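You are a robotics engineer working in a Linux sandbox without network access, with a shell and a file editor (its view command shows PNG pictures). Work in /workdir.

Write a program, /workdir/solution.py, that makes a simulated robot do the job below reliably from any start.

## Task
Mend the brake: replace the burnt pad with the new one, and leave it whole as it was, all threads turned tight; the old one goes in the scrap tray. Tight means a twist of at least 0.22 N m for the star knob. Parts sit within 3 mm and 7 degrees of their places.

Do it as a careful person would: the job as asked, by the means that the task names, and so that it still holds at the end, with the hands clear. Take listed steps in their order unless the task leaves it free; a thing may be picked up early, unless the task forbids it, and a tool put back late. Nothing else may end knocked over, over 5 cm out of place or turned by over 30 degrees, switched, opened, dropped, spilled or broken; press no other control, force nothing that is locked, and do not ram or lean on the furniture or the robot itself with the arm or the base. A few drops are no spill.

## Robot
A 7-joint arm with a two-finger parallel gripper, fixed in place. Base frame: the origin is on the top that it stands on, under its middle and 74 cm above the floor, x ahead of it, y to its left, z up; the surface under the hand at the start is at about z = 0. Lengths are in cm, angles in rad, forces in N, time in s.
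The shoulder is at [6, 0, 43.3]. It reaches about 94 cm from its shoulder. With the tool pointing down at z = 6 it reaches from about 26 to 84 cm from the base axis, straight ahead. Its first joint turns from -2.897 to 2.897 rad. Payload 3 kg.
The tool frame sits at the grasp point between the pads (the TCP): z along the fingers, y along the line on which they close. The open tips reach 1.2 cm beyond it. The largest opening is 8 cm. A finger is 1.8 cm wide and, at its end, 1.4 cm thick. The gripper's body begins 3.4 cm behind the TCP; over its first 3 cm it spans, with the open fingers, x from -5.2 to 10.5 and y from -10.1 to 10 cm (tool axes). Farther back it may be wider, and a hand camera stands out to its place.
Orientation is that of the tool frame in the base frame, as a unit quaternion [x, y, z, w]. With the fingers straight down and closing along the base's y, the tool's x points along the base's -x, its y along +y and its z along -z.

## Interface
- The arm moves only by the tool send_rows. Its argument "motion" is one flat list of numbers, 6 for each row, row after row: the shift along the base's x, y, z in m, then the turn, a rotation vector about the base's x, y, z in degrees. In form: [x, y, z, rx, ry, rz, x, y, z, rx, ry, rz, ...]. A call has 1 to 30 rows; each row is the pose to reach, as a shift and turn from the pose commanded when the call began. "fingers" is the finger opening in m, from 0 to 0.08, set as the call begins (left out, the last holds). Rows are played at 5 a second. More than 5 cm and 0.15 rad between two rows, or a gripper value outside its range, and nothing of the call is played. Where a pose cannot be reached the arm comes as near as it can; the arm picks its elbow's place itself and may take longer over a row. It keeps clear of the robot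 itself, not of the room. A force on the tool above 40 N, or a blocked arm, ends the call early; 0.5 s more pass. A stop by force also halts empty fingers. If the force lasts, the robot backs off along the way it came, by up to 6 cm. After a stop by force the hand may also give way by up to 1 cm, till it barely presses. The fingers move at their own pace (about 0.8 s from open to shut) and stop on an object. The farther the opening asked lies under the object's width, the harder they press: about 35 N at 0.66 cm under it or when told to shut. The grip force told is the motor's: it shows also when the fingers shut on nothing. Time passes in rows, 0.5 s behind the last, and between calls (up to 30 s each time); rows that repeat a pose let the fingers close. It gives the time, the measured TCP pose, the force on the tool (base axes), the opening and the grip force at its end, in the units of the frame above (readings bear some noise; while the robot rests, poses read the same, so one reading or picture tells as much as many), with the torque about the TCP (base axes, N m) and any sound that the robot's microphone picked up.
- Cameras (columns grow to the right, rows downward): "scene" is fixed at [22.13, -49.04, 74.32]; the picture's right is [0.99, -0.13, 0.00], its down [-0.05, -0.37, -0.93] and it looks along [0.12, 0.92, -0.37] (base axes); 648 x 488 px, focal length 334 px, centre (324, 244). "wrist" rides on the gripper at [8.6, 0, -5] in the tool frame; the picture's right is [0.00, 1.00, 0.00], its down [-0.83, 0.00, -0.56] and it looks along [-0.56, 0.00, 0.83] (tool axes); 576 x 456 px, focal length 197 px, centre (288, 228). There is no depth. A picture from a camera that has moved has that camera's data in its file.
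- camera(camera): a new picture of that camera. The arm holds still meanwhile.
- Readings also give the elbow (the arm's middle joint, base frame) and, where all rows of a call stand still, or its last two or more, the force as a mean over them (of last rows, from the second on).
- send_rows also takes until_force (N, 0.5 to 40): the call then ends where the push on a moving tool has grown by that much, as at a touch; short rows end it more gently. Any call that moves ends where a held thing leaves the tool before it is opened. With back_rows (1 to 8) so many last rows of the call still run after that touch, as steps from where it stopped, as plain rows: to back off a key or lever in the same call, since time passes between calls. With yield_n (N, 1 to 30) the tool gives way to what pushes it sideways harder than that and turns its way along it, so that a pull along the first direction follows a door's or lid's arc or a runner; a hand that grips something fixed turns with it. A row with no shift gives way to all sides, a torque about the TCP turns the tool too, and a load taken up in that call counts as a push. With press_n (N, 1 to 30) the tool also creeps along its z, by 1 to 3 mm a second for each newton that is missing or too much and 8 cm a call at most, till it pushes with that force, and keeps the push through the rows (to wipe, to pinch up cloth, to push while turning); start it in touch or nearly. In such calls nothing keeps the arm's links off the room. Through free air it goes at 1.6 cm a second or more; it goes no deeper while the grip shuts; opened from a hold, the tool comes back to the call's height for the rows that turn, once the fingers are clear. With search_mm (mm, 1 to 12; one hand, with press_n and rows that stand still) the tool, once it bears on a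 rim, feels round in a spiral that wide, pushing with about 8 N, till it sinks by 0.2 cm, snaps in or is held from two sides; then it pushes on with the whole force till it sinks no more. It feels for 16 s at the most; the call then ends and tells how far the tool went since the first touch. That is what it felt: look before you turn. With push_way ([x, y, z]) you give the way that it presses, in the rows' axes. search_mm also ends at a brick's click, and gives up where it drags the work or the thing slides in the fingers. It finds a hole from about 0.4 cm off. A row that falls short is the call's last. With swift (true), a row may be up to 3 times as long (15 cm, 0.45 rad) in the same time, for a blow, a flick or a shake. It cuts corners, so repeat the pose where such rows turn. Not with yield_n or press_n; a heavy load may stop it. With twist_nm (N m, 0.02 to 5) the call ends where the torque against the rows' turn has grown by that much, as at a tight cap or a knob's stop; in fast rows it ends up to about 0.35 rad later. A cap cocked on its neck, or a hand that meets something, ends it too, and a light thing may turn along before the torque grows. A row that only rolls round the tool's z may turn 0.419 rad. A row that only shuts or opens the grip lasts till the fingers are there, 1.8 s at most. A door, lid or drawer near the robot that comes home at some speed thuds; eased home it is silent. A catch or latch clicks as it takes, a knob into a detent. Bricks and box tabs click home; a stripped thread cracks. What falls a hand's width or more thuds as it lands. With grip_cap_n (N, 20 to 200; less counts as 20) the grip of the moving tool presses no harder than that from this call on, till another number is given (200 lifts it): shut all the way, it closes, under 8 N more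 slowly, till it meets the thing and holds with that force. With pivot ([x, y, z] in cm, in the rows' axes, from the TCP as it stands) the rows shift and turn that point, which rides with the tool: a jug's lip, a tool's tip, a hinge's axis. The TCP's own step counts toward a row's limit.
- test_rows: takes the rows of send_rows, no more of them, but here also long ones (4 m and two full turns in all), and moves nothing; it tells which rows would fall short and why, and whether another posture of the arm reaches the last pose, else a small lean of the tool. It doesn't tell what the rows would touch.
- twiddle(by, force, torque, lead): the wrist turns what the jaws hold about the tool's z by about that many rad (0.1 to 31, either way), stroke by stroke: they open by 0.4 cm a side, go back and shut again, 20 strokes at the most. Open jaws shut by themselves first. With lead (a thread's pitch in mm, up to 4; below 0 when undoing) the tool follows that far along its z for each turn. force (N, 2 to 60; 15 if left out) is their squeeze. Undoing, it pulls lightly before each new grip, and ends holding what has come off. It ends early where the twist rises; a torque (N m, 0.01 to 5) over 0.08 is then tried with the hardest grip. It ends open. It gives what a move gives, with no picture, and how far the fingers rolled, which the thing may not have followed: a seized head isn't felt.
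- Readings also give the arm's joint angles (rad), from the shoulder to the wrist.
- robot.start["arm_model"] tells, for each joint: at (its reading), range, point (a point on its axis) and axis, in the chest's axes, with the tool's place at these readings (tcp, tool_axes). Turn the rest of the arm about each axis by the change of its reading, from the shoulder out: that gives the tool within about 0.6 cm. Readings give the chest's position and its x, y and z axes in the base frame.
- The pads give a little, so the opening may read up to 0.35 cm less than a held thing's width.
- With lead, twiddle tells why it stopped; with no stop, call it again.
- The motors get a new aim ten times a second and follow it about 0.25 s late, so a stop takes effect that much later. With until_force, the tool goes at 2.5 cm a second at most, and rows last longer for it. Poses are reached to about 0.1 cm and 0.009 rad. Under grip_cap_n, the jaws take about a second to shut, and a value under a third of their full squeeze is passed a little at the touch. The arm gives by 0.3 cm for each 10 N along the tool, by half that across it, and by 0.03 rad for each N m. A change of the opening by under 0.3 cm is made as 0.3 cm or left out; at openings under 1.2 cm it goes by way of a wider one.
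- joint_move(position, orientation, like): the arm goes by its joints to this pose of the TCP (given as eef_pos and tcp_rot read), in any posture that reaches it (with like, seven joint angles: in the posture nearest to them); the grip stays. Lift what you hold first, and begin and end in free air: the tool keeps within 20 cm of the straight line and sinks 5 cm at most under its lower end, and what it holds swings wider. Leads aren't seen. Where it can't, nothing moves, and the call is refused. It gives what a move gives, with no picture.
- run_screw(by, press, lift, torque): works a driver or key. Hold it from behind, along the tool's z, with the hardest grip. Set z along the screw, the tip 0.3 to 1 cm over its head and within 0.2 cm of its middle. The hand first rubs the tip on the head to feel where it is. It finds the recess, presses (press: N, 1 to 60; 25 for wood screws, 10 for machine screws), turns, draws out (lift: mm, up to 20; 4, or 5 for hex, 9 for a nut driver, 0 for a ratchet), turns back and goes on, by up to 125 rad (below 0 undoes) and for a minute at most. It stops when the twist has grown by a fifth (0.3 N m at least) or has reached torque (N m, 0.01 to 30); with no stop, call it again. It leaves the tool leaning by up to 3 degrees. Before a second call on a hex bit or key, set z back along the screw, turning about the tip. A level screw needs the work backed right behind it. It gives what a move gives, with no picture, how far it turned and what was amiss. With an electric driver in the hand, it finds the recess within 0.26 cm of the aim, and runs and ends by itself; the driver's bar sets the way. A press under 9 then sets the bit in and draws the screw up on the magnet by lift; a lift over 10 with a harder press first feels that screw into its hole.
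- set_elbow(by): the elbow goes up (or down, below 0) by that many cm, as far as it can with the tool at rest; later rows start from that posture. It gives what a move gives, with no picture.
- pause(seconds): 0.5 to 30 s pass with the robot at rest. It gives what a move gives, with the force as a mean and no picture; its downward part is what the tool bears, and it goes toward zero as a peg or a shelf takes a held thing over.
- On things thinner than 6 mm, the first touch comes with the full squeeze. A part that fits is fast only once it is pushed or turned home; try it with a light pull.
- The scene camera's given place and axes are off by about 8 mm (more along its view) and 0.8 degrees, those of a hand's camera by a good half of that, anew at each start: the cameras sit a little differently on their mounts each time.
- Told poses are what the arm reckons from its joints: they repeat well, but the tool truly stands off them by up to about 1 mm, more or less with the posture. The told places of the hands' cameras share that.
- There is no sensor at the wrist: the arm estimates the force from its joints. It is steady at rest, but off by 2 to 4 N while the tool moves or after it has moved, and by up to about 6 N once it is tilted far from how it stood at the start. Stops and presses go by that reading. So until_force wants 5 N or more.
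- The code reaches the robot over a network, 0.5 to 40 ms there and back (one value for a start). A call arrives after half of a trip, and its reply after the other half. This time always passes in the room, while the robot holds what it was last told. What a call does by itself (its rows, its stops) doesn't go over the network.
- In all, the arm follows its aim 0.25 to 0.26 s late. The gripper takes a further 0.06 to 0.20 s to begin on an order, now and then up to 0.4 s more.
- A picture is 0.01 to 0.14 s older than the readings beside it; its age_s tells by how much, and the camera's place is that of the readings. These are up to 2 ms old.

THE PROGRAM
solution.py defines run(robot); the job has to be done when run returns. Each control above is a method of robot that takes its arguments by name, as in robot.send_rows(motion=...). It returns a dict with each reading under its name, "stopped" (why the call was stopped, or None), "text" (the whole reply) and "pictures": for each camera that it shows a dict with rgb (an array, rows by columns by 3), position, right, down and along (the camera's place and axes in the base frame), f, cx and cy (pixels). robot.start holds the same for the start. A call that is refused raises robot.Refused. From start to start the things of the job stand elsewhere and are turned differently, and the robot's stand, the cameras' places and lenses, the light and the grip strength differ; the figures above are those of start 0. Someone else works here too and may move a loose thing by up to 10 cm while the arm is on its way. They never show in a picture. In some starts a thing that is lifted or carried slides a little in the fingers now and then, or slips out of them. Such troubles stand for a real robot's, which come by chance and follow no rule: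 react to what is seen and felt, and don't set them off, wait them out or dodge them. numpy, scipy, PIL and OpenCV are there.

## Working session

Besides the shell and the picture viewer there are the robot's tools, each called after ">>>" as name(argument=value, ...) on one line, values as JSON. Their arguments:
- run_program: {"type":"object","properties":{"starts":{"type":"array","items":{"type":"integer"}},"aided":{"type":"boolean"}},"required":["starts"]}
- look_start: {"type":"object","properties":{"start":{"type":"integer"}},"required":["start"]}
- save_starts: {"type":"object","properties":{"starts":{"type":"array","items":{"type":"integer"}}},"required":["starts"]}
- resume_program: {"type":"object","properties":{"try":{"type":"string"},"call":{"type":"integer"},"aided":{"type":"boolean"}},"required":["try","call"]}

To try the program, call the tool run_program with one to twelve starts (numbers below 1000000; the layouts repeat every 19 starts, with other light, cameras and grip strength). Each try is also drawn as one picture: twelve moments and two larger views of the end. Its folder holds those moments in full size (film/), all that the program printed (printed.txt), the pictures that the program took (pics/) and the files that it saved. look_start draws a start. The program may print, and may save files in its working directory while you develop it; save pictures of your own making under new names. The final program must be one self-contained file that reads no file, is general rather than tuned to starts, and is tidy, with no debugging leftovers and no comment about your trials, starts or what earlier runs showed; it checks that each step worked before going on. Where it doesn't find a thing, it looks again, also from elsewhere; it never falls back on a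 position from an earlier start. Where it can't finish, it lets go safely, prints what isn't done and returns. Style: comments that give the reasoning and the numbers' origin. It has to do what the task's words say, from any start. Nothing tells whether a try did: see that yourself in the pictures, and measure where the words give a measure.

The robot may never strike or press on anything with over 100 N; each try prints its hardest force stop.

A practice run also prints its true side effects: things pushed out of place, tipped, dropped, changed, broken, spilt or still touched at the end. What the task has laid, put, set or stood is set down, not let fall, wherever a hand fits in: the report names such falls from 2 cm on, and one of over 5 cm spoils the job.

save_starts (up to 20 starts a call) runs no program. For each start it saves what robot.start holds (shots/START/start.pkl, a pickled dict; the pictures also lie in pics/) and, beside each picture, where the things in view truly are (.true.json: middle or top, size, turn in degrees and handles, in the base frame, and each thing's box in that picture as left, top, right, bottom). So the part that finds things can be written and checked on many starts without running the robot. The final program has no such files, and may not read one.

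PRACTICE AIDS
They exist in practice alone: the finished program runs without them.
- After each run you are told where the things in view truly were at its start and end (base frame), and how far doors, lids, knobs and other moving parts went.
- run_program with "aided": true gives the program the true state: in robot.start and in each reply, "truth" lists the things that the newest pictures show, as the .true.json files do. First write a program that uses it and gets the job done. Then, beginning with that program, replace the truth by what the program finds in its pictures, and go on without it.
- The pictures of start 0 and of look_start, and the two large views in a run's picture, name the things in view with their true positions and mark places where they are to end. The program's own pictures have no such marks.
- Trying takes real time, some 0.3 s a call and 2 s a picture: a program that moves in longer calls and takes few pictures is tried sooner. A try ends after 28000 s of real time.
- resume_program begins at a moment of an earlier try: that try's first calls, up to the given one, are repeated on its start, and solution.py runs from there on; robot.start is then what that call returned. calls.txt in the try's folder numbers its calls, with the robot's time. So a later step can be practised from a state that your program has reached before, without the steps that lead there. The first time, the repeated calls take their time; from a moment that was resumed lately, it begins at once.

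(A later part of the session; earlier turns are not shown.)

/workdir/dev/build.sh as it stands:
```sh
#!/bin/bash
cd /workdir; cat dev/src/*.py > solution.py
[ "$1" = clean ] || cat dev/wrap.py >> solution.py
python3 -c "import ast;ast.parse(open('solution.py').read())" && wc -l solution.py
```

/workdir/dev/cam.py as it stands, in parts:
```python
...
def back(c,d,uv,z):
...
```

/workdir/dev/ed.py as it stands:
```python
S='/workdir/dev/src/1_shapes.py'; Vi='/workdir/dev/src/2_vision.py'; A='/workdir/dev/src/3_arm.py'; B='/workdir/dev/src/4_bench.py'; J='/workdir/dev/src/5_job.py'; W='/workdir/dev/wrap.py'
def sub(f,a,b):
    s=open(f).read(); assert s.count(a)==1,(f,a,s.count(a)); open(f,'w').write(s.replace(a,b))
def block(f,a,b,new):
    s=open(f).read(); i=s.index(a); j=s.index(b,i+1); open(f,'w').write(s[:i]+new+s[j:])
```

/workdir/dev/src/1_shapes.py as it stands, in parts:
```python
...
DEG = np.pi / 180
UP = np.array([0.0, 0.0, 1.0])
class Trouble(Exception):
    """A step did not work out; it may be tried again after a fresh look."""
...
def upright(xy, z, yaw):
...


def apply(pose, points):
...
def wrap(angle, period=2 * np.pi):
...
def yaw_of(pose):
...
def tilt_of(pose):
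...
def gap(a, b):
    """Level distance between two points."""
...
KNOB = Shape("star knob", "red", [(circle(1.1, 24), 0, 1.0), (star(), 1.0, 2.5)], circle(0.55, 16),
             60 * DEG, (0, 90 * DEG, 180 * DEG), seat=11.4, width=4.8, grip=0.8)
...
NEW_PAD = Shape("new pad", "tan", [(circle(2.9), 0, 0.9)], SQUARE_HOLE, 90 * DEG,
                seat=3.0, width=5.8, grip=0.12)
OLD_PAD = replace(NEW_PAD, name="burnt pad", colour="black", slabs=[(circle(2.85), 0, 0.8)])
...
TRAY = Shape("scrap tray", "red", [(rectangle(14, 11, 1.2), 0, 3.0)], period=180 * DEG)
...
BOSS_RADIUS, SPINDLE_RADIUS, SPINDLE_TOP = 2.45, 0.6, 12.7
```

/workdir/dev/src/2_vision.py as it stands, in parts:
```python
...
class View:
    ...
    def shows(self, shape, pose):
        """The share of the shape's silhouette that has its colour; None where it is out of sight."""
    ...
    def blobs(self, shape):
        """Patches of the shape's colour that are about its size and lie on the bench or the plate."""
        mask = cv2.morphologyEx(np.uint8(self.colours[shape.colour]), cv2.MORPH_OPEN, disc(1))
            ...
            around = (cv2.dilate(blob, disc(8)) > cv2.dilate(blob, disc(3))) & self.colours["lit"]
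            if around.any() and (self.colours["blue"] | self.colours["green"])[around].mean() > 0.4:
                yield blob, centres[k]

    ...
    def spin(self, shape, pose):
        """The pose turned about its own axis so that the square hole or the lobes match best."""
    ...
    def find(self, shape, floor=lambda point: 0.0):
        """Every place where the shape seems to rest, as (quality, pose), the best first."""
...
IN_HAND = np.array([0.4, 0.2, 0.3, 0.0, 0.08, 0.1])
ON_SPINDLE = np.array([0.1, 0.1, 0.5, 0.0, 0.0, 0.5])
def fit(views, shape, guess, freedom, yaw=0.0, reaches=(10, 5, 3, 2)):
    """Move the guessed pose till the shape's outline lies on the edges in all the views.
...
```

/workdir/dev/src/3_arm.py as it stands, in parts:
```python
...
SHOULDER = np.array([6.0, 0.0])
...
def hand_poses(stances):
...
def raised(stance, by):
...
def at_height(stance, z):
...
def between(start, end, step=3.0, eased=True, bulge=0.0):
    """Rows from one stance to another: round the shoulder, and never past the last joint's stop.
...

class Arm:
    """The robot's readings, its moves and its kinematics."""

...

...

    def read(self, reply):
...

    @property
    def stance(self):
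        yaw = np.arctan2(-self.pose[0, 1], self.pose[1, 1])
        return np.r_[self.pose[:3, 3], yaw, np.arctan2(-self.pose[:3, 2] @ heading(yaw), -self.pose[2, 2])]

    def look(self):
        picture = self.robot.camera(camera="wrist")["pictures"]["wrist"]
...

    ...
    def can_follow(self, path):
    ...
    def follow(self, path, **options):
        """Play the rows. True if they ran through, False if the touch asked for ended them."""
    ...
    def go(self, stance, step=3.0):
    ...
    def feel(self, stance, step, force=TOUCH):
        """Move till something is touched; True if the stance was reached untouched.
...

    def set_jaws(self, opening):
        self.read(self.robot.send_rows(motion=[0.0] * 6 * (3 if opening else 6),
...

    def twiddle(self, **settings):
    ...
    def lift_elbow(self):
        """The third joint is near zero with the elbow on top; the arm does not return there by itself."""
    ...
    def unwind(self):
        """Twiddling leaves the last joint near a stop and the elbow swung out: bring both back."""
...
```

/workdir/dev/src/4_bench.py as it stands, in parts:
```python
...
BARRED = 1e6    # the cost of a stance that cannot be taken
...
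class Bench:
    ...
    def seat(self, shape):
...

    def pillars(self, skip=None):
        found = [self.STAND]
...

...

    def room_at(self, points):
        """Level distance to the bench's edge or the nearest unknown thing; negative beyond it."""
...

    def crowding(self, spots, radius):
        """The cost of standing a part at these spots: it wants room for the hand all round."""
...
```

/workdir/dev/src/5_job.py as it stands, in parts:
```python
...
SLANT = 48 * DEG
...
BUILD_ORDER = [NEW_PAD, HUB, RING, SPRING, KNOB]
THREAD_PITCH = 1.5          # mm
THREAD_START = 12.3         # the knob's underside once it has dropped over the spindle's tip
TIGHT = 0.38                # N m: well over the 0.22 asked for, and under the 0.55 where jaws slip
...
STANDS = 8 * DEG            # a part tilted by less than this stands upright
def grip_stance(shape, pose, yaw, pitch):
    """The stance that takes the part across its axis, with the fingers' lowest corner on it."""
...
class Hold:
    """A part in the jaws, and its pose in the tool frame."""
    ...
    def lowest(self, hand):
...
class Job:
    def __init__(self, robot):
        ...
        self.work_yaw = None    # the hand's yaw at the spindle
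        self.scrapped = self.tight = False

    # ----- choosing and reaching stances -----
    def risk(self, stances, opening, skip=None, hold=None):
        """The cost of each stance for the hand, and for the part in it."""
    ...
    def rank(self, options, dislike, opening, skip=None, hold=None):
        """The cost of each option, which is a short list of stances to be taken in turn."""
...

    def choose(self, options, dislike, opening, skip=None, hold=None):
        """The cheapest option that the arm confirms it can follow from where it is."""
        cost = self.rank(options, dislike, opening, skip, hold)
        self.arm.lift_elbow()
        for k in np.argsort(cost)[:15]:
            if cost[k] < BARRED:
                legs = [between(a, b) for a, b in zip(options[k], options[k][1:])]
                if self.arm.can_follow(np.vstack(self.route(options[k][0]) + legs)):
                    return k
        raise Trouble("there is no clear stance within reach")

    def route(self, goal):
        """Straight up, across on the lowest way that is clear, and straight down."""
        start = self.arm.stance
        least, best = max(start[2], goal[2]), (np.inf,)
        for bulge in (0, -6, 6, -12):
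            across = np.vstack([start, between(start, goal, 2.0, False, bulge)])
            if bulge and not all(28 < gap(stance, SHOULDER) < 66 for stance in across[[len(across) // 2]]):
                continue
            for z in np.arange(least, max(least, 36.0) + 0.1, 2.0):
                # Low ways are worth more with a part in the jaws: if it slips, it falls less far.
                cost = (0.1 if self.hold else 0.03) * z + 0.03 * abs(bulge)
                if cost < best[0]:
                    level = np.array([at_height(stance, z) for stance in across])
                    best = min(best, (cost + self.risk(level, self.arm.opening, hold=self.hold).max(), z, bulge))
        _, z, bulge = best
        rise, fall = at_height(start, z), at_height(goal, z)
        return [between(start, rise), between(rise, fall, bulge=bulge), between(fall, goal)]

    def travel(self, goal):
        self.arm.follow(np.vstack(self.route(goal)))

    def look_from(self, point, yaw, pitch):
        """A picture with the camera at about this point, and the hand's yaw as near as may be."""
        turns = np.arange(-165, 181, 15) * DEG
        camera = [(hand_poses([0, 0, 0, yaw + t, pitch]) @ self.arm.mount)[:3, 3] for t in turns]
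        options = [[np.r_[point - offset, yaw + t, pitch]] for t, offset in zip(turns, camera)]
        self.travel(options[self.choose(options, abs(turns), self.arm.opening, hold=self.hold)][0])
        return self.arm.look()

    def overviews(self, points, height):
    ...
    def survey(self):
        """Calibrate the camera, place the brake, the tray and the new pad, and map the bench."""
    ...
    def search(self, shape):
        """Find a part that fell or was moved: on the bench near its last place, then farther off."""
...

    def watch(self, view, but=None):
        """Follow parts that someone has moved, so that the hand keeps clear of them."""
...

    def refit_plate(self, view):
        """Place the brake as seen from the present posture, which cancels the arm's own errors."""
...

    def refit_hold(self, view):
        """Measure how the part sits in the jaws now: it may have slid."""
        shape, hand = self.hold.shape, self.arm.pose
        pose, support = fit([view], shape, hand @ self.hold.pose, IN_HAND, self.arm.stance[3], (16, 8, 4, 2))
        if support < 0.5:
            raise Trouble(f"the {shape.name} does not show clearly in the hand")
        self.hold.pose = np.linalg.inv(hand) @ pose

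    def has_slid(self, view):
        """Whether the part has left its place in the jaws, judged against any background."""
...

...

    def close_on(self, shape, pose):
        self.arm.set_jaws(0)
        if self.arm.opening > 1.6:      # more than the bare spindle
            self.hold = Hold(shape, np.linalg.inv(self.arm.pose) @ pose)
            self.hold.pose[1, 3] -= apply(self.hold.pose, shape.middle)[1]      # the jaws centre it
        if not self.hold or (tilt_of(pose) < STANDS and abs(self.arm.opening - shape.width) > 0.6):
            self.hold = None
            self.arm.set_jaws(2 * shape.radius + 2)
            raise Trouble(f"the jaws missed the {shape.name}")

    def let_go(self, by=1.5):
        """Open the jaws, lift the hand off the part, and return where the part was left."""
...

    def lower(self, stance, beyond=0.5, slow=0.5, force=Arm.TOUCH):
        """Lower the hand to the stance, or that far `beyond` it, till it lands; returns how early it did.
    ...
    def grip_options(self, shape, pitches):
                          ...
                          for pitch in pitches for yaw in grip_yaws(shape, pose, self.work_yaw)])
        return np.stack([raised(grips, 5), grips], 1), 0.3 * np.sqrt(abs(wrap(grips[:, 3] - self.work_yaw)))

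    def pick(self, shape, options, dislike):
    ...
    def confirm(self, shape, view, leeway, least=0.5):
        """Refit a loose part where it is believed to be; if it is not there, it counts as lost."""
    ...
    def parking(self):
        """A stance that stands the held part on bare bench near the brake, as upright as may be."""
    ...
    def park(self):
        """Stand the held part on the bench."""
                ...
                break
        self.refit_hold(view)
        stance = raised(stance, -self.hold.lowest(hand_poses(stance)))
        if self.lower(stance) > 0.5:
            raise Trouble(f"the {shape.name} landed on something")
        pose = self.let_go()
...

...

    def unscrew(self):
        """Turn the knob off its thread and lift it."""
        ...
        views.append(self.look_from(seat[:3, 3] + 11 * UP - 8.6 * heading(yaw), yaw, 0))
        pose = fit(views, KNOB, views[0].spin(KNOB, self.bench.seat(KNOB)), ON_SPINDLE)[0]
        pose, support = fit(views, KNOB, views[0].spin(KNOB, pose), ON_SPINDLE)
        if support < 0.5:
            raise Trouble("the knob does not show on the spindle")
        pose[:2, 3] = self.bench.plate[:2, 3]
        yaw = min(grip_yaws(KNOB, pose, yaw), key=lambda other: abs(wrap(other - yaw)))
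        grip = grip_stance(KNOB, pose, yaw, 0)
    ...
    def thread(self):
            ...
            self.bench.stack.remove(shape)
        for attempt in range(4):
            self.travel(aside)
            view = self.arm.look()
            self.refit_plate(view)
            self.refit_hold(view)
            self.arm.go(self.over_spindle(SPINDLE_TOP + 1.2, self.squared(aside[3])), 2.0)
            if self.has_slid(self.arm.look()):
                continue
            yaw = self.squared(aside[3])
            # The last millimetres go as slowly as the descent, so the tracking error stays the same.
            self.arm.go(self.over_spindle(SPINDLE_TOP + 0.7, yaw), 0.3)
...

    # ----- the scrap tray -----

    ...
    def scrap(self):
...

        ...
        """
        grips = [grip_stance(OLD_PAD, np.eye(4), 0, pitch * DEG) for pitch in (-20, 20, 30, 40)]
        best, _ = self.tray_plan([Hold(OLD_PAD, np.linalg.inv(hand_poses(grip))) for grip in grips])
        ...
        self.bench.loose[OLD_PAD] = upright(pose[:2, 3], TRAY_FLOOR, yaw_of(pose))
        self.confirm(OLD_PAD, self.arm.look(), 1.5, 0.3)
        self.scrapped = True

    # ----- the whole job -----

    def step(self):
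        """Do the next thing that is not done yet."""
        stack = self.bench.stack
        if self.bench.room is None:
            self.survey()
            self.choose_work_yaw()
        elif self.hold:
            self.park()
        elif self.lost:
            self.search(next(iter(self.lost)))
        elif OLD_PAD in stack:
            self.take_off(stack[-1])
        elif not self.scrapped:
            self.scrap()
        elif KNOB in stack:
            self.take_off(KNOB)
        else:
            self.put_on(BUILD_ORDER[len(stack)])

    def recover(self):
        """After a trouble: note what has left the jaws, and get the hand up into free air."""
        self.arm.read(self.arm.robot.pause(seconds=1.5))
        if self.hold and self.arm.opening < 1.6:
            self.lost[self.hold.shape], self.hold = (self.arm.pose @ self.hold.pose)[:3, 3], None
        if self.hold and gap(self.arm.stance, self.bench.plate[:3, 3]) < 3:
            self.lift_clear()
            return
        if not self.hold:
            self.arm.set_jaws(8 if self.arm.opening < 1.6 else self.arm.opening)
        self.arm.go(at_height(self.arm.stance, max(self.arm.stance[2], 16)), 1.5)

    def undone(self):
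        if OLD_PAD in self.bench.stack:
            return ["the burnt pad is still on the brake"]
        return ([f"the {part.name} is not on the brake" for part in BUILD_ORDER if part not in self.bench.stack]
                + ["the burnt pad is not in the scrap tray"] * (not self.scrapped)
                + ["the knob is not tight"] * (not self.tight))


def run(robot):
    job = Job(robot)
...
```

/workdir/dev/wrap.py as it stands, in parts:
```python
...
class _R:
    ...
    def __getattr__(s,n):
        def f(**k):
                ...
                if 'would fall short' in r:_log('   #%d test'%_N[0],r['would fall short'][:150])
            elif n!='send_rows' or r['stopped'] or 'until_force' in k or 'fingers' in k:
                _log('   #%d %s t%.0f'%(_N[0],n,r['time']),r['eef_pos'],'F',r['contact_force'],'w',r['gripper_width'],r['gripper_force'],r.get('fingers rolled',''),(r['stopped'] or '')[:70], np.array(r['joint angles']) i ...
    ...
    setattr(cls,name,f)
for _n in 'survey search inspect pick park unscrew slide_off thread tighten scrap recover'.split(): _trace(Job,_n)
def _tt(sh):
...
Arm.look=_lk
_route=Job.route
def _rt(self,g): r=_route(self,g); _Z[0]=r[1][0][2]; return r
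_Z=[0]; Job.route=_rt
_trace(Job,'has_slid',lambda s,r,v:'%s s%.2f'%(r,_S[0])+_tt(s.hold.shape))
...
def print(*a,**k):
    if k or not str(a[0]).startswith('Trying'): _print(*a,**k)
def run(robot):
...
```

View /tmp/m.png

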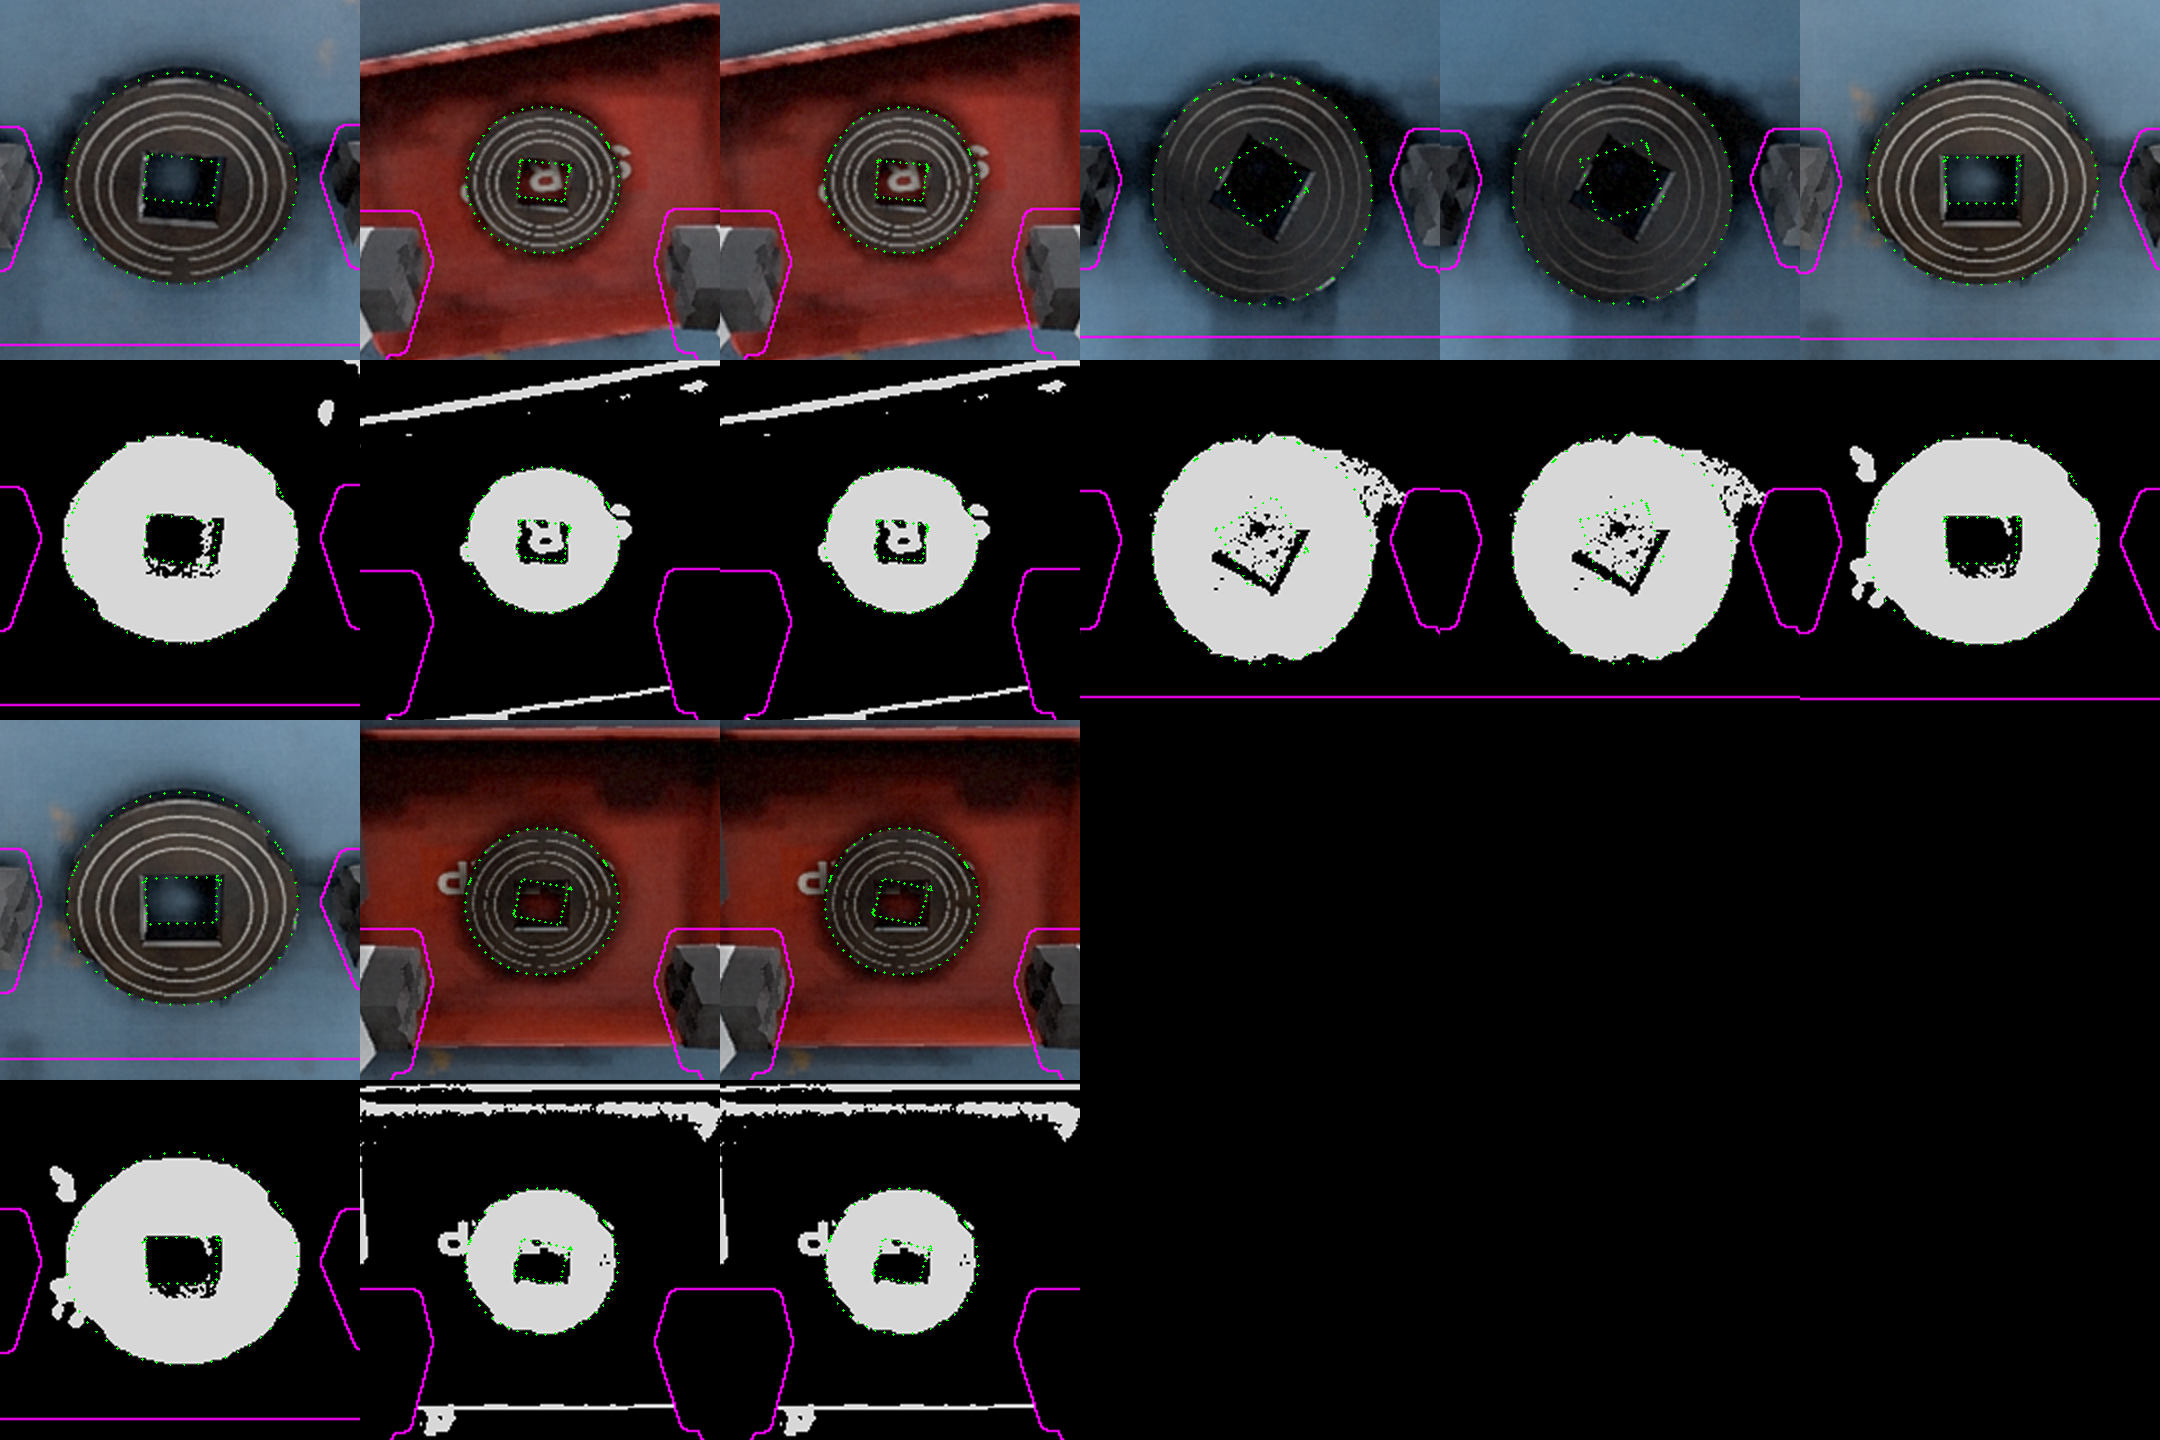

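```bash
cd /workdir; cp -r dev/src /tmp/src_bak1; cat > /tmp/e.py <<'EOF'
exec(open('/workdir/dev/ed.py').read())
# ---- arm
sub(A,'''class Arm:
''','''def way(start, goal, z, bulge, ramps):
    """Rows up to the height z, across, and down to the goal: straight up and down, or by ramps."""
    if not ramps:
        rise, fall = at_height(start, z), at_height(goal, z)
        return np.vstack([between(start, rise), between(rise, fall, bulge=bulge), between(fall, goal)])
    path = between(start, goal, 2.5, bulge=bulge)
    slopes = [end[2] + np.hypot(*(path - end)[:, :2].T) for end in (start, goal)]
    path[:, 2] = np.maximum(path[:, 2], np.minimum(z, np.minimum(*slopes)))
    return path


class Arm:
''')
sub(A,'''    def set_jaws(self''','''    def feel_round(self):
        """Press down lightly and spiral, till the held part drops over what it has caught on."""
        self.read(self.robot.send_rows(motion=[0.0] * 12, press_n=8, search_mm=3, push_way=[0, 0, -1]))
        if self.empty:
            raise Trouble("the part left the jaws")

    def set_jaws(self''')
sub(A,'''    def look(self):''','''    @property
    def empty(self):
        """The jaws are shut farther than any part allows; the bare spindle is 1.2 cm thick."""
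        return self.opening < 1.6

    def look(self):''')
# ---- vision
sub(Vi,'''"""Patches of the shape's colour that are about its size and lie on the bench or the plate."""''',
 '''"""Patches of the shape's colour and about its size, with bench, plate or tray round them."""
        ground = self.colours["blue"] | self.colours["green"] | self.colours["red"]''')
sub(Vi,'''(self.colours["blue"] | self.colours["green"])[around].mean() > 0.4''','''ground[around].mean() > 0.4''')
# ---- bench
sub(B,'''    def room_at(self''','''    def block(self, point):
        """Something unknown stands at this point."""
        x, y = np.meshgrid(*[np.arange(-self.SPAN, self.SPAN + 1.0)] * 2)
        self.room = np.minimum(self.room, np.hypot(x - point[0], y - point[1]) + 2)

    def room_at(self''')
# ---- job
sub(J,'''        self.scrapped = self.tight = False
''','''        self.sound = 0          # how many parts of the stack, from below, are known to be right
        self.scrapped = False
        self.chosen, self.failed = [], []   # the stances of this step, and of steps that went wrong
''')
block(J,'    def choose(self','    def look_from(','''    def choose(self, options, dislike, opening, skip=None, hold=None):
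        """The cheapest option that the arm confirms it can follow; what has failed before costs extra."""
        ends = np.array(options)[:, -1]
        for stance in self.failed:
            alike = (np.linalg.norm((ends - stance)[:, :3], axis=1) < 3) & (abs(wrap(ends - stance)[:, 3]) < 0.3)
            dislike = dislike + 0.7 * alike
        cost = self.rank(options, dislike, opening, skip, hold)
        self.arm.lift_elbow()
        for k in np.argsort(cost)[:15]:
            legs = [between(a, b) for a, b in zip(options[k], options[k][1:])]
            if cost[k] < BARRED and self.route(options[k][0], legs) is not None:
                self.chosen.append(ends[k])
                return k
        raise Trouble("there is no clear stance within reach")

    def best_way(self, goal, ramps):
        """The way to the goal that is clear, low and short.

        A carried part is best kept low and over free bench: should it slip, it can be taken again.
        """
        start = self.arm.stance
        least, best = max(start[2], goal[2]), (np.inf,)
        for bulge in (0, -6, 6, -12):
            across = np.vstack([start, between(start, goal, 2.0, False, bulge)])
            if bulge and not 28 < gap(across[len(across) // 2], SHOULDER) < 66:
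                continue
            detour = 0.03 * abs(bulge) + (self.bench.crowding(across, 3.0).mean() if self.hold else 0)
            for z in np.arange(least, max(least, 36.0) + 0.1, 2.0):
                cost = detour + (0.1 if self.hold else 0.03) * z
                if cost < best[0]:
                    rows = (way(start, goal, z, bulge, ramps) if ramps
                            else np.array([at_height(stance, z) for stance in across]))
                    best = min(best, (cost + self.risk(rows, self.arm.opening, hold=self.hold).max(), z, bulge))
        return None if ramps and best[0] >= BARRED else way(start, goal, *best[1:], ramps)

    def route(self, goal, onward=()):
        """Rows to the goal, or None. Close to its own body the arm cannot go straight up, but by a ramp."""
        for ramps in (False, True):
            path = self.best_way(goal, ramps)
            if path is not None and self.arm.can_follow(np.vstack([path, *onward])):
                return path
        return None

    def travel(self, goal):
        path = self.route(goal)
        if path is None:
            raise Trouble("there is no clear way")
        self.arm.follow(path)

''')
sub(J,'''    def watch(self, view''','''    def retrieve(self, shape):
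        """Get a lost part back. One that fell over the spindle has most likely slid down it."""
        stack = self.bench.stack
        if gap(self.lost[shape], self.bench.plate[:3, 3]) < 2.5 and shape.seat == BUILD_ORDER[len(stack)].seat:
            stack.append(shape)
            try:
                self.take_off(shape)
                return
            except Trouble:
                if shape not in stack:      # it was there, and the trouble came later
                    raise
                stack.remove(shape)
                self.recover()
        self.search(shape)

    def watch(self, view''')
block(J,'    def refit_hold(','    def has_slid(','''    def refit_hold(self, view):
        """Measure how the part sits in the jaws now, as it may have slid. True if it showed clearly."""
        shape, hand = self.hold.shape, self.arm.pose
        pose, support = fit([view], shape, hand @ self.hold.pose, IN_HAND, self.arm.stance[3], (16, 8, 4, 2))
        if support > 0.5:
            self.hold.pose = np.linalg.inv(hand) @ pose
        return support > 0.5

''')
block(J,'    def close_on(','    def let_go(','''    def close_on(self, shape, pose):
        self.arm.set_jaws(0)
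        if self.arm.empty or (tilt_of(pose) < STANDS and abs(self.arm.opening - shape.width) > 0.6):
            self.arm.set_jaws(2 * shape.radius + 2)
            raise Trouble(f"the jaws missed the {shape.name}")
        self.hold = Hold(shape, np.linalg.inv(self.arm.pose) @ pose)
        self.hold.pose[1, 3] -= apply(self.hold.pose, shape.middle)[1]      # the jaws centre it
        self.lost.pop(shape, None)

''')
sub(J,'''        return np.stack([raised(grips, 5), grips], 1), 0.3 * np.sqrt(abs(wrap(grips[:, 3] - self.work_yaw)))
''','''        change = grips[:, 3] - self.work_yaw
        dislike = 0.3 * np.sqrt(abs(wrap(change)))
        if shape is NEW_PAD:    # its square hole should meet the drive with the hand near the work yaw
            dislike += abs(wrap(change - yaw_of(pose) + yaw_of(self.bench.plate), shape.period))
        return np.stack([raised(grips, 5), grips], 1), dislike
''')
sub(J,'''        self.refit_hold(view)
        stance = raised(stance, -self.hold.lowest(hand_poses(stance)))
        if self.lower(stance) > 0.5:
            raise Trouble''','''        doubt = 0.5 if self.refit_hold(view) else 1.5
        stance = raised(stance, -self.hold.lowest(hand_poses(stance)))
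        if self.lower(stance, slow=doubt) > doubt:
            self.bench.block(stance)
            raise Trouble''')
sub(J,'''        pose = fit(views, KNOB, views[0].spin(KNOB, self.bench.seat(KNOB)), ON_SPINDLE)[0]
        pose, support = fit(views, KNOB, views[0].spin(KNOB, pose), ON_SPINDLE)
        if support < 0.5:
            raise Trouble("the knob does not show on the spindle")
        pose[:2, 3] = self.bench.plate[:2, 3]
''','''        pose = self.knob_on_spindle(views)
''')
sub(J,'''    def unscrew(self):''','''    def knob_on_spindle(self, views):
        """The knob's pose, from a view down the spindle and one from the side; it may be screwed on or not."""
        finds = []
        for z in (KNOB.seat, THREAD_START):
            pose = upright(self.bench.plate[:2, 3], z, 0)
            for _ in range(2):
                pose, support = fit(views, KNOB, views[0].spin(KNOB, pose), ON_SPINDLE)
            finds.append((support, pose))
        support, pose = max(finds, key=lambda find: find[0])
        if support < 0.5:
            raise Trouble("the knob does not show on the spindle")
        return upright(self.bench.plate[:2, 3], pose[2, 3], yaw_of(pose))

    def unscrew(self):''')
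sub(J,'''        self.tight = False
        self.hold = Hold(KNOB''','''        self.lost.pop(KNOB, None)
        self.hold = Hold(KNOB''')
sub(J,'''        for attempt in range(4):
            self.travel(aside)
            view = self.arm.look()
            self.refit_plate(view)
            self.refit_hold(view)
''','''        # The square hole has 5 degrees of play either way, and is measured to about 3.
        for wiggle in np.array([0, 3, -3, 0]) * DEG:
            self.travel(aside)
            view = self.arm.look()
            self.refit_plate(view)
            if not self.refit_hold(view):
                raise Trouble(f"the {shape.name} does not show clearly in the hand")
''')
block(J,'''            yaw = self.squared(aside[3])
''','    # ----- the scrap tray','''            if self.slide_down(seat, self.squared(aside[3]) + wiggle):
                return
            self.lift_clear()
        self.sound = max(0, self.sound - 1)     # the part beneath may be what is in its way
        raise Trouble(f"the {shape.name} does not go down the spindle")

    def slide_down(self, seat, yaw):
        """Lower the held part over the spindle's tip, feeling round where it catches. True if it got down."""
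        goal = self.over_spindle(seat, yaw)
        tip = raised(goal, SPINDLE_TOP - seat)
        # What could hold it up is 0.4 cm (the tip, for the knob) or 0.6 cm (the drive) above its seat.
        tolerance = 0.17 if self.hold.shape is KNOB else 0.3
        # The last millimetres go as slowly as the descent, so the tracking error stays the same.
        self.arm.go(raised(tip, 0.7), 0.3)
        self.arm.go(raised(tip, 0.3), 0.15)
        entered = self.hold.shape is KNOB or self.arm.feel(raised(tip, -0.7), 0.12)
        for _ in range(4):
            # On the spindle a part may rub a little.
            if entered and self.lower(goal, slow=1.3, force=15) < tolerance:
                return True
            caught = self.arm.stance[2]
            self.arm.feel_round()
            if self.arm.stance[2] < goal[2] + tolerance:
                return True
            if self.arm.stance[2] > caught - 0.15:
                break
            goal[:2], entered = self.arm.stance[:2], True
        return False

    def put_on(self, shape):
        if not self.fetch(shape, 0 if shape is KNOB else SLANT):
            return
        self.thread()
        if shape is KNOB:
            self.hold = None
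            self.bench.stack.append(KNOB)
            self.tighten()
        else:
            self.bench.stack.append(shape)
            pose = self.let_go()
            self.arm.go(at_height(self.arm.stance, 16))
            if (self.arm.look().shows(shape, upright(self.bench.plate[:2, 3], shape.seat, yaw_of(pose))) or 0) < 0.4:
                self.bench.stack.remove(shape)
                self.lost[shape] = pose[:3, 3]
                raise Trouble(f"the {shape.name} does not show on its seat")
        self.sound += 1

    def tighten(self):
        """Screw the knob down till the torque is reached twice running, the second time at once."""
        reached = False
        for _ in range(9):
            rolled = self.arm.twiddle(by=20, force=20, lead=THREAD_PITCH, torque=TIGHT)
            again, reached = reached, "torque asked for" in self.arm.stopped
            if again and reached and abs(rolled) < 0.5:
                break
        else:
            raise Trouble("the knob does not come tight")
        self.arm.set_jaws(KNOB.width + 2)
        self.arm.go(raised(self.arm.stance, 4), 1.5)
        self.arm.unwind()
        # On a whole stack with every part seated, the knob ends at the height where it began.
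        side = self.arm.look()
        above = self.look_from(self.bench.seat(KNOB)[:3, 3] + 13 * UP, self.arm.stance[3], 0)
        if abs(self.knob_on_spindle([above, side])[2, 3] - KNOB.seat) > 0.3:
            raise Trouble("the knob is not down on the spring")

''')
sub(J,'''        grips = [grip_stance(OLD_PAD, np.eye(4), 0, pitch * DEG) for pitch''','''        if self.bench.in_tray(OLD_PAD):
            self.scrapped = True
            return
        grips = [grip_stance(OLD_PAD, np.eye(4), 0, pitch * DEG) for pitch''')
sub(J,'''        self.confirm(OLD_PAD, self.arm.look(), 1.5, 0.3)
        self.scrapped = True
''','''        self.confirm(OLD_PAD, self.arm.look(), 1.5, 0.3)
        self.scrapped = self.bench.in_tray(OLD_PAD)
''')
sub(B,'''    def pillars(self''','''    def in_tray(self, shape):
        points = apply(np.linalg.inv(self.tray) @ self.loose[shape], shape.points)
        return bool(np.all(abs(points[:, :2]) < TRAY.points[:, :2].max(0)) and points[:, 2].min() < 1.5)

    def pillars(self''')
s=open(J).read(); s=s[:s.index('    def step(self):')]+'''    def step(self):
        """Do the next thing that is not done yet."""
        stack, self.chosen = self.bench.stack, []
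        if self.work_yaw is None:
            self.survey()
            self.choose_work_yaw()
        elif self.hold:
            self.park()
        elif self.lost:
            self.retrieve(next(iter(self.lost)))
        elif len(stack) > self.sound:
            self.take_off(stack[-1])
        elif not self.scrapped:
            self.scrap()
        else:
            self.put_on(BUILD_ORDER[len(stack)])

    def recover(self):
        """After a trouble: note what has left the jaws, and get the hand up into free air."""
        self.arm.read(self.arm.robot.pause(seconds=1.5))
        if self.hold and self.arm.empty:
            self.lost[self.hold.shape], self.hold = (self.arm.pose @ self.hold.pose)[:3, 3], None
        else:
            self.failed += self.chosen
        if self.hold and gap(self.arm.stance, self.bench.plate[:3, 3]) < 3:
            self.lift_clear()
            return
        if not self.hold:
            self.arm.set_jaws(8 if self.arm.empty else self.arm.opening + 1)
        near_body = gap(self.arm.stance, SHOULDER) < 28
        self.arm.go(at_height(self.arm.stance, max(self.arm.stance[2], 10 if near_body else 16)), 1.5)

    def withdraw(self):
        """Set down whatever is still in the jaws, and leave the hand well above the work."""
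        if self.hold:
            stance = self.parking()
            self.travel(raised(stance, 6))
            self.lower(stance, slow=3.0)
            self.let_go()
        self.arm.go(at_height(self.arm.stance, max(self.arm.stance[2], 25)))

    def undone(self):
        if OLD_PAD in self.bench.stack:
            return ["the burnt pad is still on the brake"]
        return (["the burnt pad is not in the scrap tray"] * (not self.scrapped)
                + [f"the {part.name} is not fitted" for part in BUILD_ORDER[self.sound:]])


def run(robot):
    job = Job(robot)

    def attempt(action):
        try:
            action()
            return True
        except (Trouble, robot.Refused) as trouble:
            print("Setback:", trouble)
            return False

    failures = 0            # in a row
    for _ in range(120):    # an untroubled job takes twelve steps
        if not job.undone() or failures == 5:
            break
        failures = 0 if attempt(job.step) else failures + 1
        if failures:
            attempt(job.recover)
    attempt(job.withdraw)
    print("Not done: " + "; ".join(job.undone()) if job.undone() else "The brake is mended.")
'''; open(J,'w').write(s)
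# ---- wrap
sub(W,'''_route=Job.route
def _rt(self,g): r=_route(self,g); _Z[0]=r[1][0][2]; return r''','''_route=Job.route
def _rt(self,*a):
    r=_route(self,*a); _Z[0]=r[:,2].max() if r is not None else -1; return r''')
sub(W,"startswith('Trying')","startswith('Setback')")
sub(W,"'survey search inspect","'survey retrieve withdraw search inspect")
sub(W,"elif n!='send_rows' or r['stopped'] or","elif n!='send_rows' or r['stopped'] or 'press_n' in k or")
EOF
python3 /tmp/e.py && dev/build.sh
```

```text
1644 solution.py
```

```bash
cd /workdir; cat > /tmp/e.py <<'EOF'
exec(open('/workdir/dev/ed.py').read())
block(J,'''        if self.hold and gap(self.arm.stance, self.bench.plate[:3, 3]) < 3:''','''    def withdraw(''','''        at_spindle = self.bench.plate is not None and gap(self.arm.stance, self.bench.plate[:3, 3]) < 3
        if not self.hold:
            self.arm.set_jaws(8 if self.arm.empty else self.arm.opening + 1)
        elif at_spindle:
            self.lift_clear()
        free = 16 if gap(self.arm.stance, SHOULDER) > 28 else 10    # less headroom close to the body
        self.arm.go(at_height(self.arm.stance, max(self.arm.stance[2], free)), 1.5)
        if at_spindle and abs(self.arm.stance[4]) < 0.1:            # at the knob, perhaps wound up
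            self.arm.unwind()

''')
EOF
python3 /tmp/e.py && dev/build.sh
```

```text
1646 solution.py
```

>>> run_program(starts=[3,11,14,7,1,2], aided=true)

```text
start 3: the program ran to its end; ended at 1212 s after 371 calls; force stops 2, the hardest at 40 N; side effects: none; picture: runs/026_start3/film.png
truly, at the start (base frame, cm): new pad middle [27.9, 44.3, 0.5], turned 109.0 degrees; brake hub middle [10.5, 50.0, 5.6], turned -90.0 degrees; brass thrust ring middle [10.5, 50.0, 7.7], turned -90.0 degrees; yellow spring middle [10.5, 50.0, 9.8], turned -90.0 degrees; star knob middle [10.5, 50.0, 12.6], turned -90.0 degrees; burnt pad middle [10.5, 50.0, 3.4], turned -90.0 degrees; scrap tray top [15.0, 23.0, 0.3], turned 90.0 degrees; scrap tray middle [15.0, 23.0, 1.5], turned -90.0 degrees
truly, at the end (base frame, cm): new pad middle [10.5, 50.0, 3.4], turned -89.0 degrees; brake hub middle [10.5, 50.0, 5.6], turned -90.0 degrees; brass thrust ring middle [10.5, 50.0, 7.7], turned -90.0 degrees; yellow spring middle [10.5, 50.0, 9.8], turned -70.0 degrees; star knob middle [10.5, 50.0, 12.6], turned -14.0 degrees; burnt pad middle [14.8, 26.0, 0.9], turned -121.0 degrees; scrap tray top [14.9, 23.0, 0.3], turned 90.0 degrees; leaflet middle [29.8, 85.1, 13.3], turned -91.0 degrees; scrap tray middle [14.9, 23.0, 1.5], turned -90.0 degrees
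The brake is mended.

start 11: the program ran to its end; ended at 904 s after 320 calls; force stops 0; side effects: none; picture: runs/026_start11/film.png
truly, at the start (base frame, cm): new pad middle [66.9, -4.5, 0.5], turned -175.0 degrees; brake hub middle [45.0, -10.5, 5.6], turned -180.0 degrees; brass thrust ring middle [45.0, -10.5, 7.7], turned -180.0 degrees; yellow spring middle [45.0, -10.5, 9.8], turned -180.0 degrees; star knob middle [45.0, -10.5, 12.6], turned -180.0 degrees; burnt pad middle [45.0, -10.5, 3.4], turned -180.0 degrees; scrap tray top [18.0, -15.0, 0.3], turned 0.0 degrees
truly, at the end (base frame, cm): new pad middle [45.0, -10.4, 3.4], turned 179.0 degrees; brake hub middle [45.0, -10.5, 5.6], turned 180.0 degrees; brass thrust ring middle [45.0, -10.5, 7.7], turned -165.0 degrees; yellow spring middle [45.1, -10.5, 9.8], turned 180.0 degrees; star knob middle [45.0, -10.5, 12.6], turned -27.0 degrees; burnt pad middle [18.0, -15.7, 0.9], turned 0.0 degrees; scrap tray top [18.0, -15.0, 0.3], turned 0.0 degrees; leaflet middle [63.2, -33.8, 13.3], turned 168.0 degrees; scrap tray middle [18.0, -15.0, 1.5], turned 180.0 degrees
The brake is mended.

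start 14: the program ran to its end; ended at 886 s after 317 calls; force stops 0; side effects: none; picture: runs/026_start14/film.png
truly, at the start (base frame, cm): new pad middle [30.4, 18.6, 0.5], turned -138.0 degrees; brake hub middle [55.0, 15.5, 5.6], turned 0.0 degrees; brass thrust ring middle [55.0, 15.5, 7.7], turned 0.0 degrees; yellow spring middle [55.0, 15.5, 9.8], turned 0.0 degrees; star knob middle [55.0, 15.5, 12.6], turned 0.0 degrees; burnt pad middle [55.0, 15.5, 3.4], turned 0.0 degrees; scrap tray top [82.0, 20.0, 0.3], turned 180.0 degrees
truly, at the end (base frame, cm): new pad middle [55.0, 15.5, 3.4], turned 179.0 degrees; brake hub middle [55.0, 15.4, 5.6], turned -1.0 degrees; brass thrust ring middle [55.0, 15.4, 7.7], turned 1.0 degrees; yellow spring middle [55.1, 15.4, 9.8], turned -1.0 degrees; star knob middle [55.0, 15.5, 12.6], turned -22.0 degrees; burnt pad middle [82.0, 20.0, 0.9], turned -169.0 degrees; scrap tray top [82.0, 20.0, 0.3], turned 180.0 degrees; scrap tray middle [82.0, 20.0, 1.5], turned 0.0 degrees; leaflet middle [40.4, 50.2, 13.3], turned 18.0 degrees
The brake is mended.

start 7: the program ran to its end; ended at 913 s after 337 calls; force stops 0; side effects: none; picture: runs/026_start7/film.png
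truly, at the start (base frame, cm): new pad middle [49.6, 45.4, 0.5], turned 165.0 degrees; brake hub middle [46.3, 24.4, 5.6], turned -135.0 degrees; brass thrust ring middle [46.3, 24.4, 7.7], turned -135.0 degrees; yellow spring middle [46.3, 24.4, 9.8], turned -135.0 degrees; star knob middle [46.3, 24.4, 12.6], turned -135.0 degrees; burnt pad middle [46.3, 24.4, 3.4], turned -135.0 degrees; scrap tray top [30.4, 2.1, 0.3], turned 45.0 degrees; scrap tray middle [30.4, 2.1, 1.5], turned -135.0 degrees
truly, at the end (base frame, cm): new pad middle [46.3, 24.5, 3.4], turned 135.0 degrees; brake hub middle [46.3, 24.3, 5.6], turned -135.0 degrees; brass thrust ring middle [46.4, 24.4, 7.7], turned -13.0 degrees; yellow spring middle [46.3, 24.4, 9.8], turned -145.0 degrees; star knob middle [46.3, 24.4, 12.6], turned 165.0 degrees; burnt pad middle [30.6, 2.4, 0.9], turned 65.0 degrees; scrap tray top [30.4, 2.1, 0.3], turned 45.0 degrees; leaflet middle [81.8, 21.8, 13.3], turned -148.0 degrees; scrap tray middle [30.4, 2.1, 1.5], turned -135.0 degrees
The brake is mended.

start 1: the program ran to its end; ended at 957 s after 548 calls; force stops 0; side effects: none; picture: runs/026_start1/film.png
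truly, at the start (base frame, cm): new pad middle [33.8, 62.3, 0.5], turned 151.0 degrees; brake hub middle [20.5, 45.0, 5.6], turned -90.0 degrees; brass thrust ring middle [20.5, 45.0, 7.7], turned -90.0 degrees; yellow spring middle [20.5, 45.0, 9.8], turned -90.0 degrees; star knob middle [20.5, 45.0, 12.6], turned -90.0 degrees; burnt pad middle [20.5, 45.0, 3.4], turned -90.0 degrees; scrap tray top [25.0, 18.0, 0.3], turned 90.0 degrees; scrap tray middle [25.0, 18.0, 1.5], turned -90.0 degrees
truly, at the end (base frame, cm): new pad middle [20.5, 45.0, 3.5], turned 90.0 degrees; brake hub middle [20.5, 45.0, 5.6], turned -91.0 degrees; brass thrust ring middle [20.5, 45.0, 7.8], turned -92.0 degrees; yellow spring middle [20.5, 45.1, 9.8], turned -84.0 degrees; star knob middle [6.4, 46.9, 1.7], turned 117.0 degrees; burnt pad middle [25.8, 18.1, 0.9], turned 158.0 degrees; scrap tray top [25.0, 18.0, 0.3], turned 90.0 degrees
Not done: the star knob is not fitted

start 2: the program ran to its end; ended at 857 s after 326 calls; force stops 0; side effects: none; picture: runs/026_start2/film.png
truly, at the start (base frame, cm): new pad middle [18.9, 65.8, 0.5], turned -72.0 degrees; brake hub middle [20.5, 50.0, 5.6], turned -90.0 degrees; brass thrust ring middle [20.5, 50.0, 7.7], turned -90.0 degrees; yellow spring middle [20.5, 50.0, 9.8], turned -90.0 degrees; star knob middle [20.5, 50.0, 12.6], turned -90.0 degrees; burnt pad middle [20.5, 50.0, 3.4], turned -90.0 degrees; scrap tray top [25.0, 23.0, 0.3], turned 90.0 degrees
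truly, at the end (base frame, cm): new pad middle [20.6, 50.1, 3.4], turned -90.0 degrees; brake hub middle [20.5, 50.0, 5.6], turned -90.0 degrees; yellow spring middle [20.5, 49.9, 9.8], turned -90.0 degrees; star knob middle [20.5, 50.0, 12.6], turned 90.0 degrees; burnt pad middle [24.9, 23.2, 0.9], turned 116.0 degrees; scrap tray top [25.0, 23.0, 0.3], turned 90.0 degrees; scrap tray middle [25.0, 23.0, 1.5], turned -90.0 degrees; leaflet middle [54.3, 75.9, 13.3], turned -98.0 degrees
The brake is mended.
```

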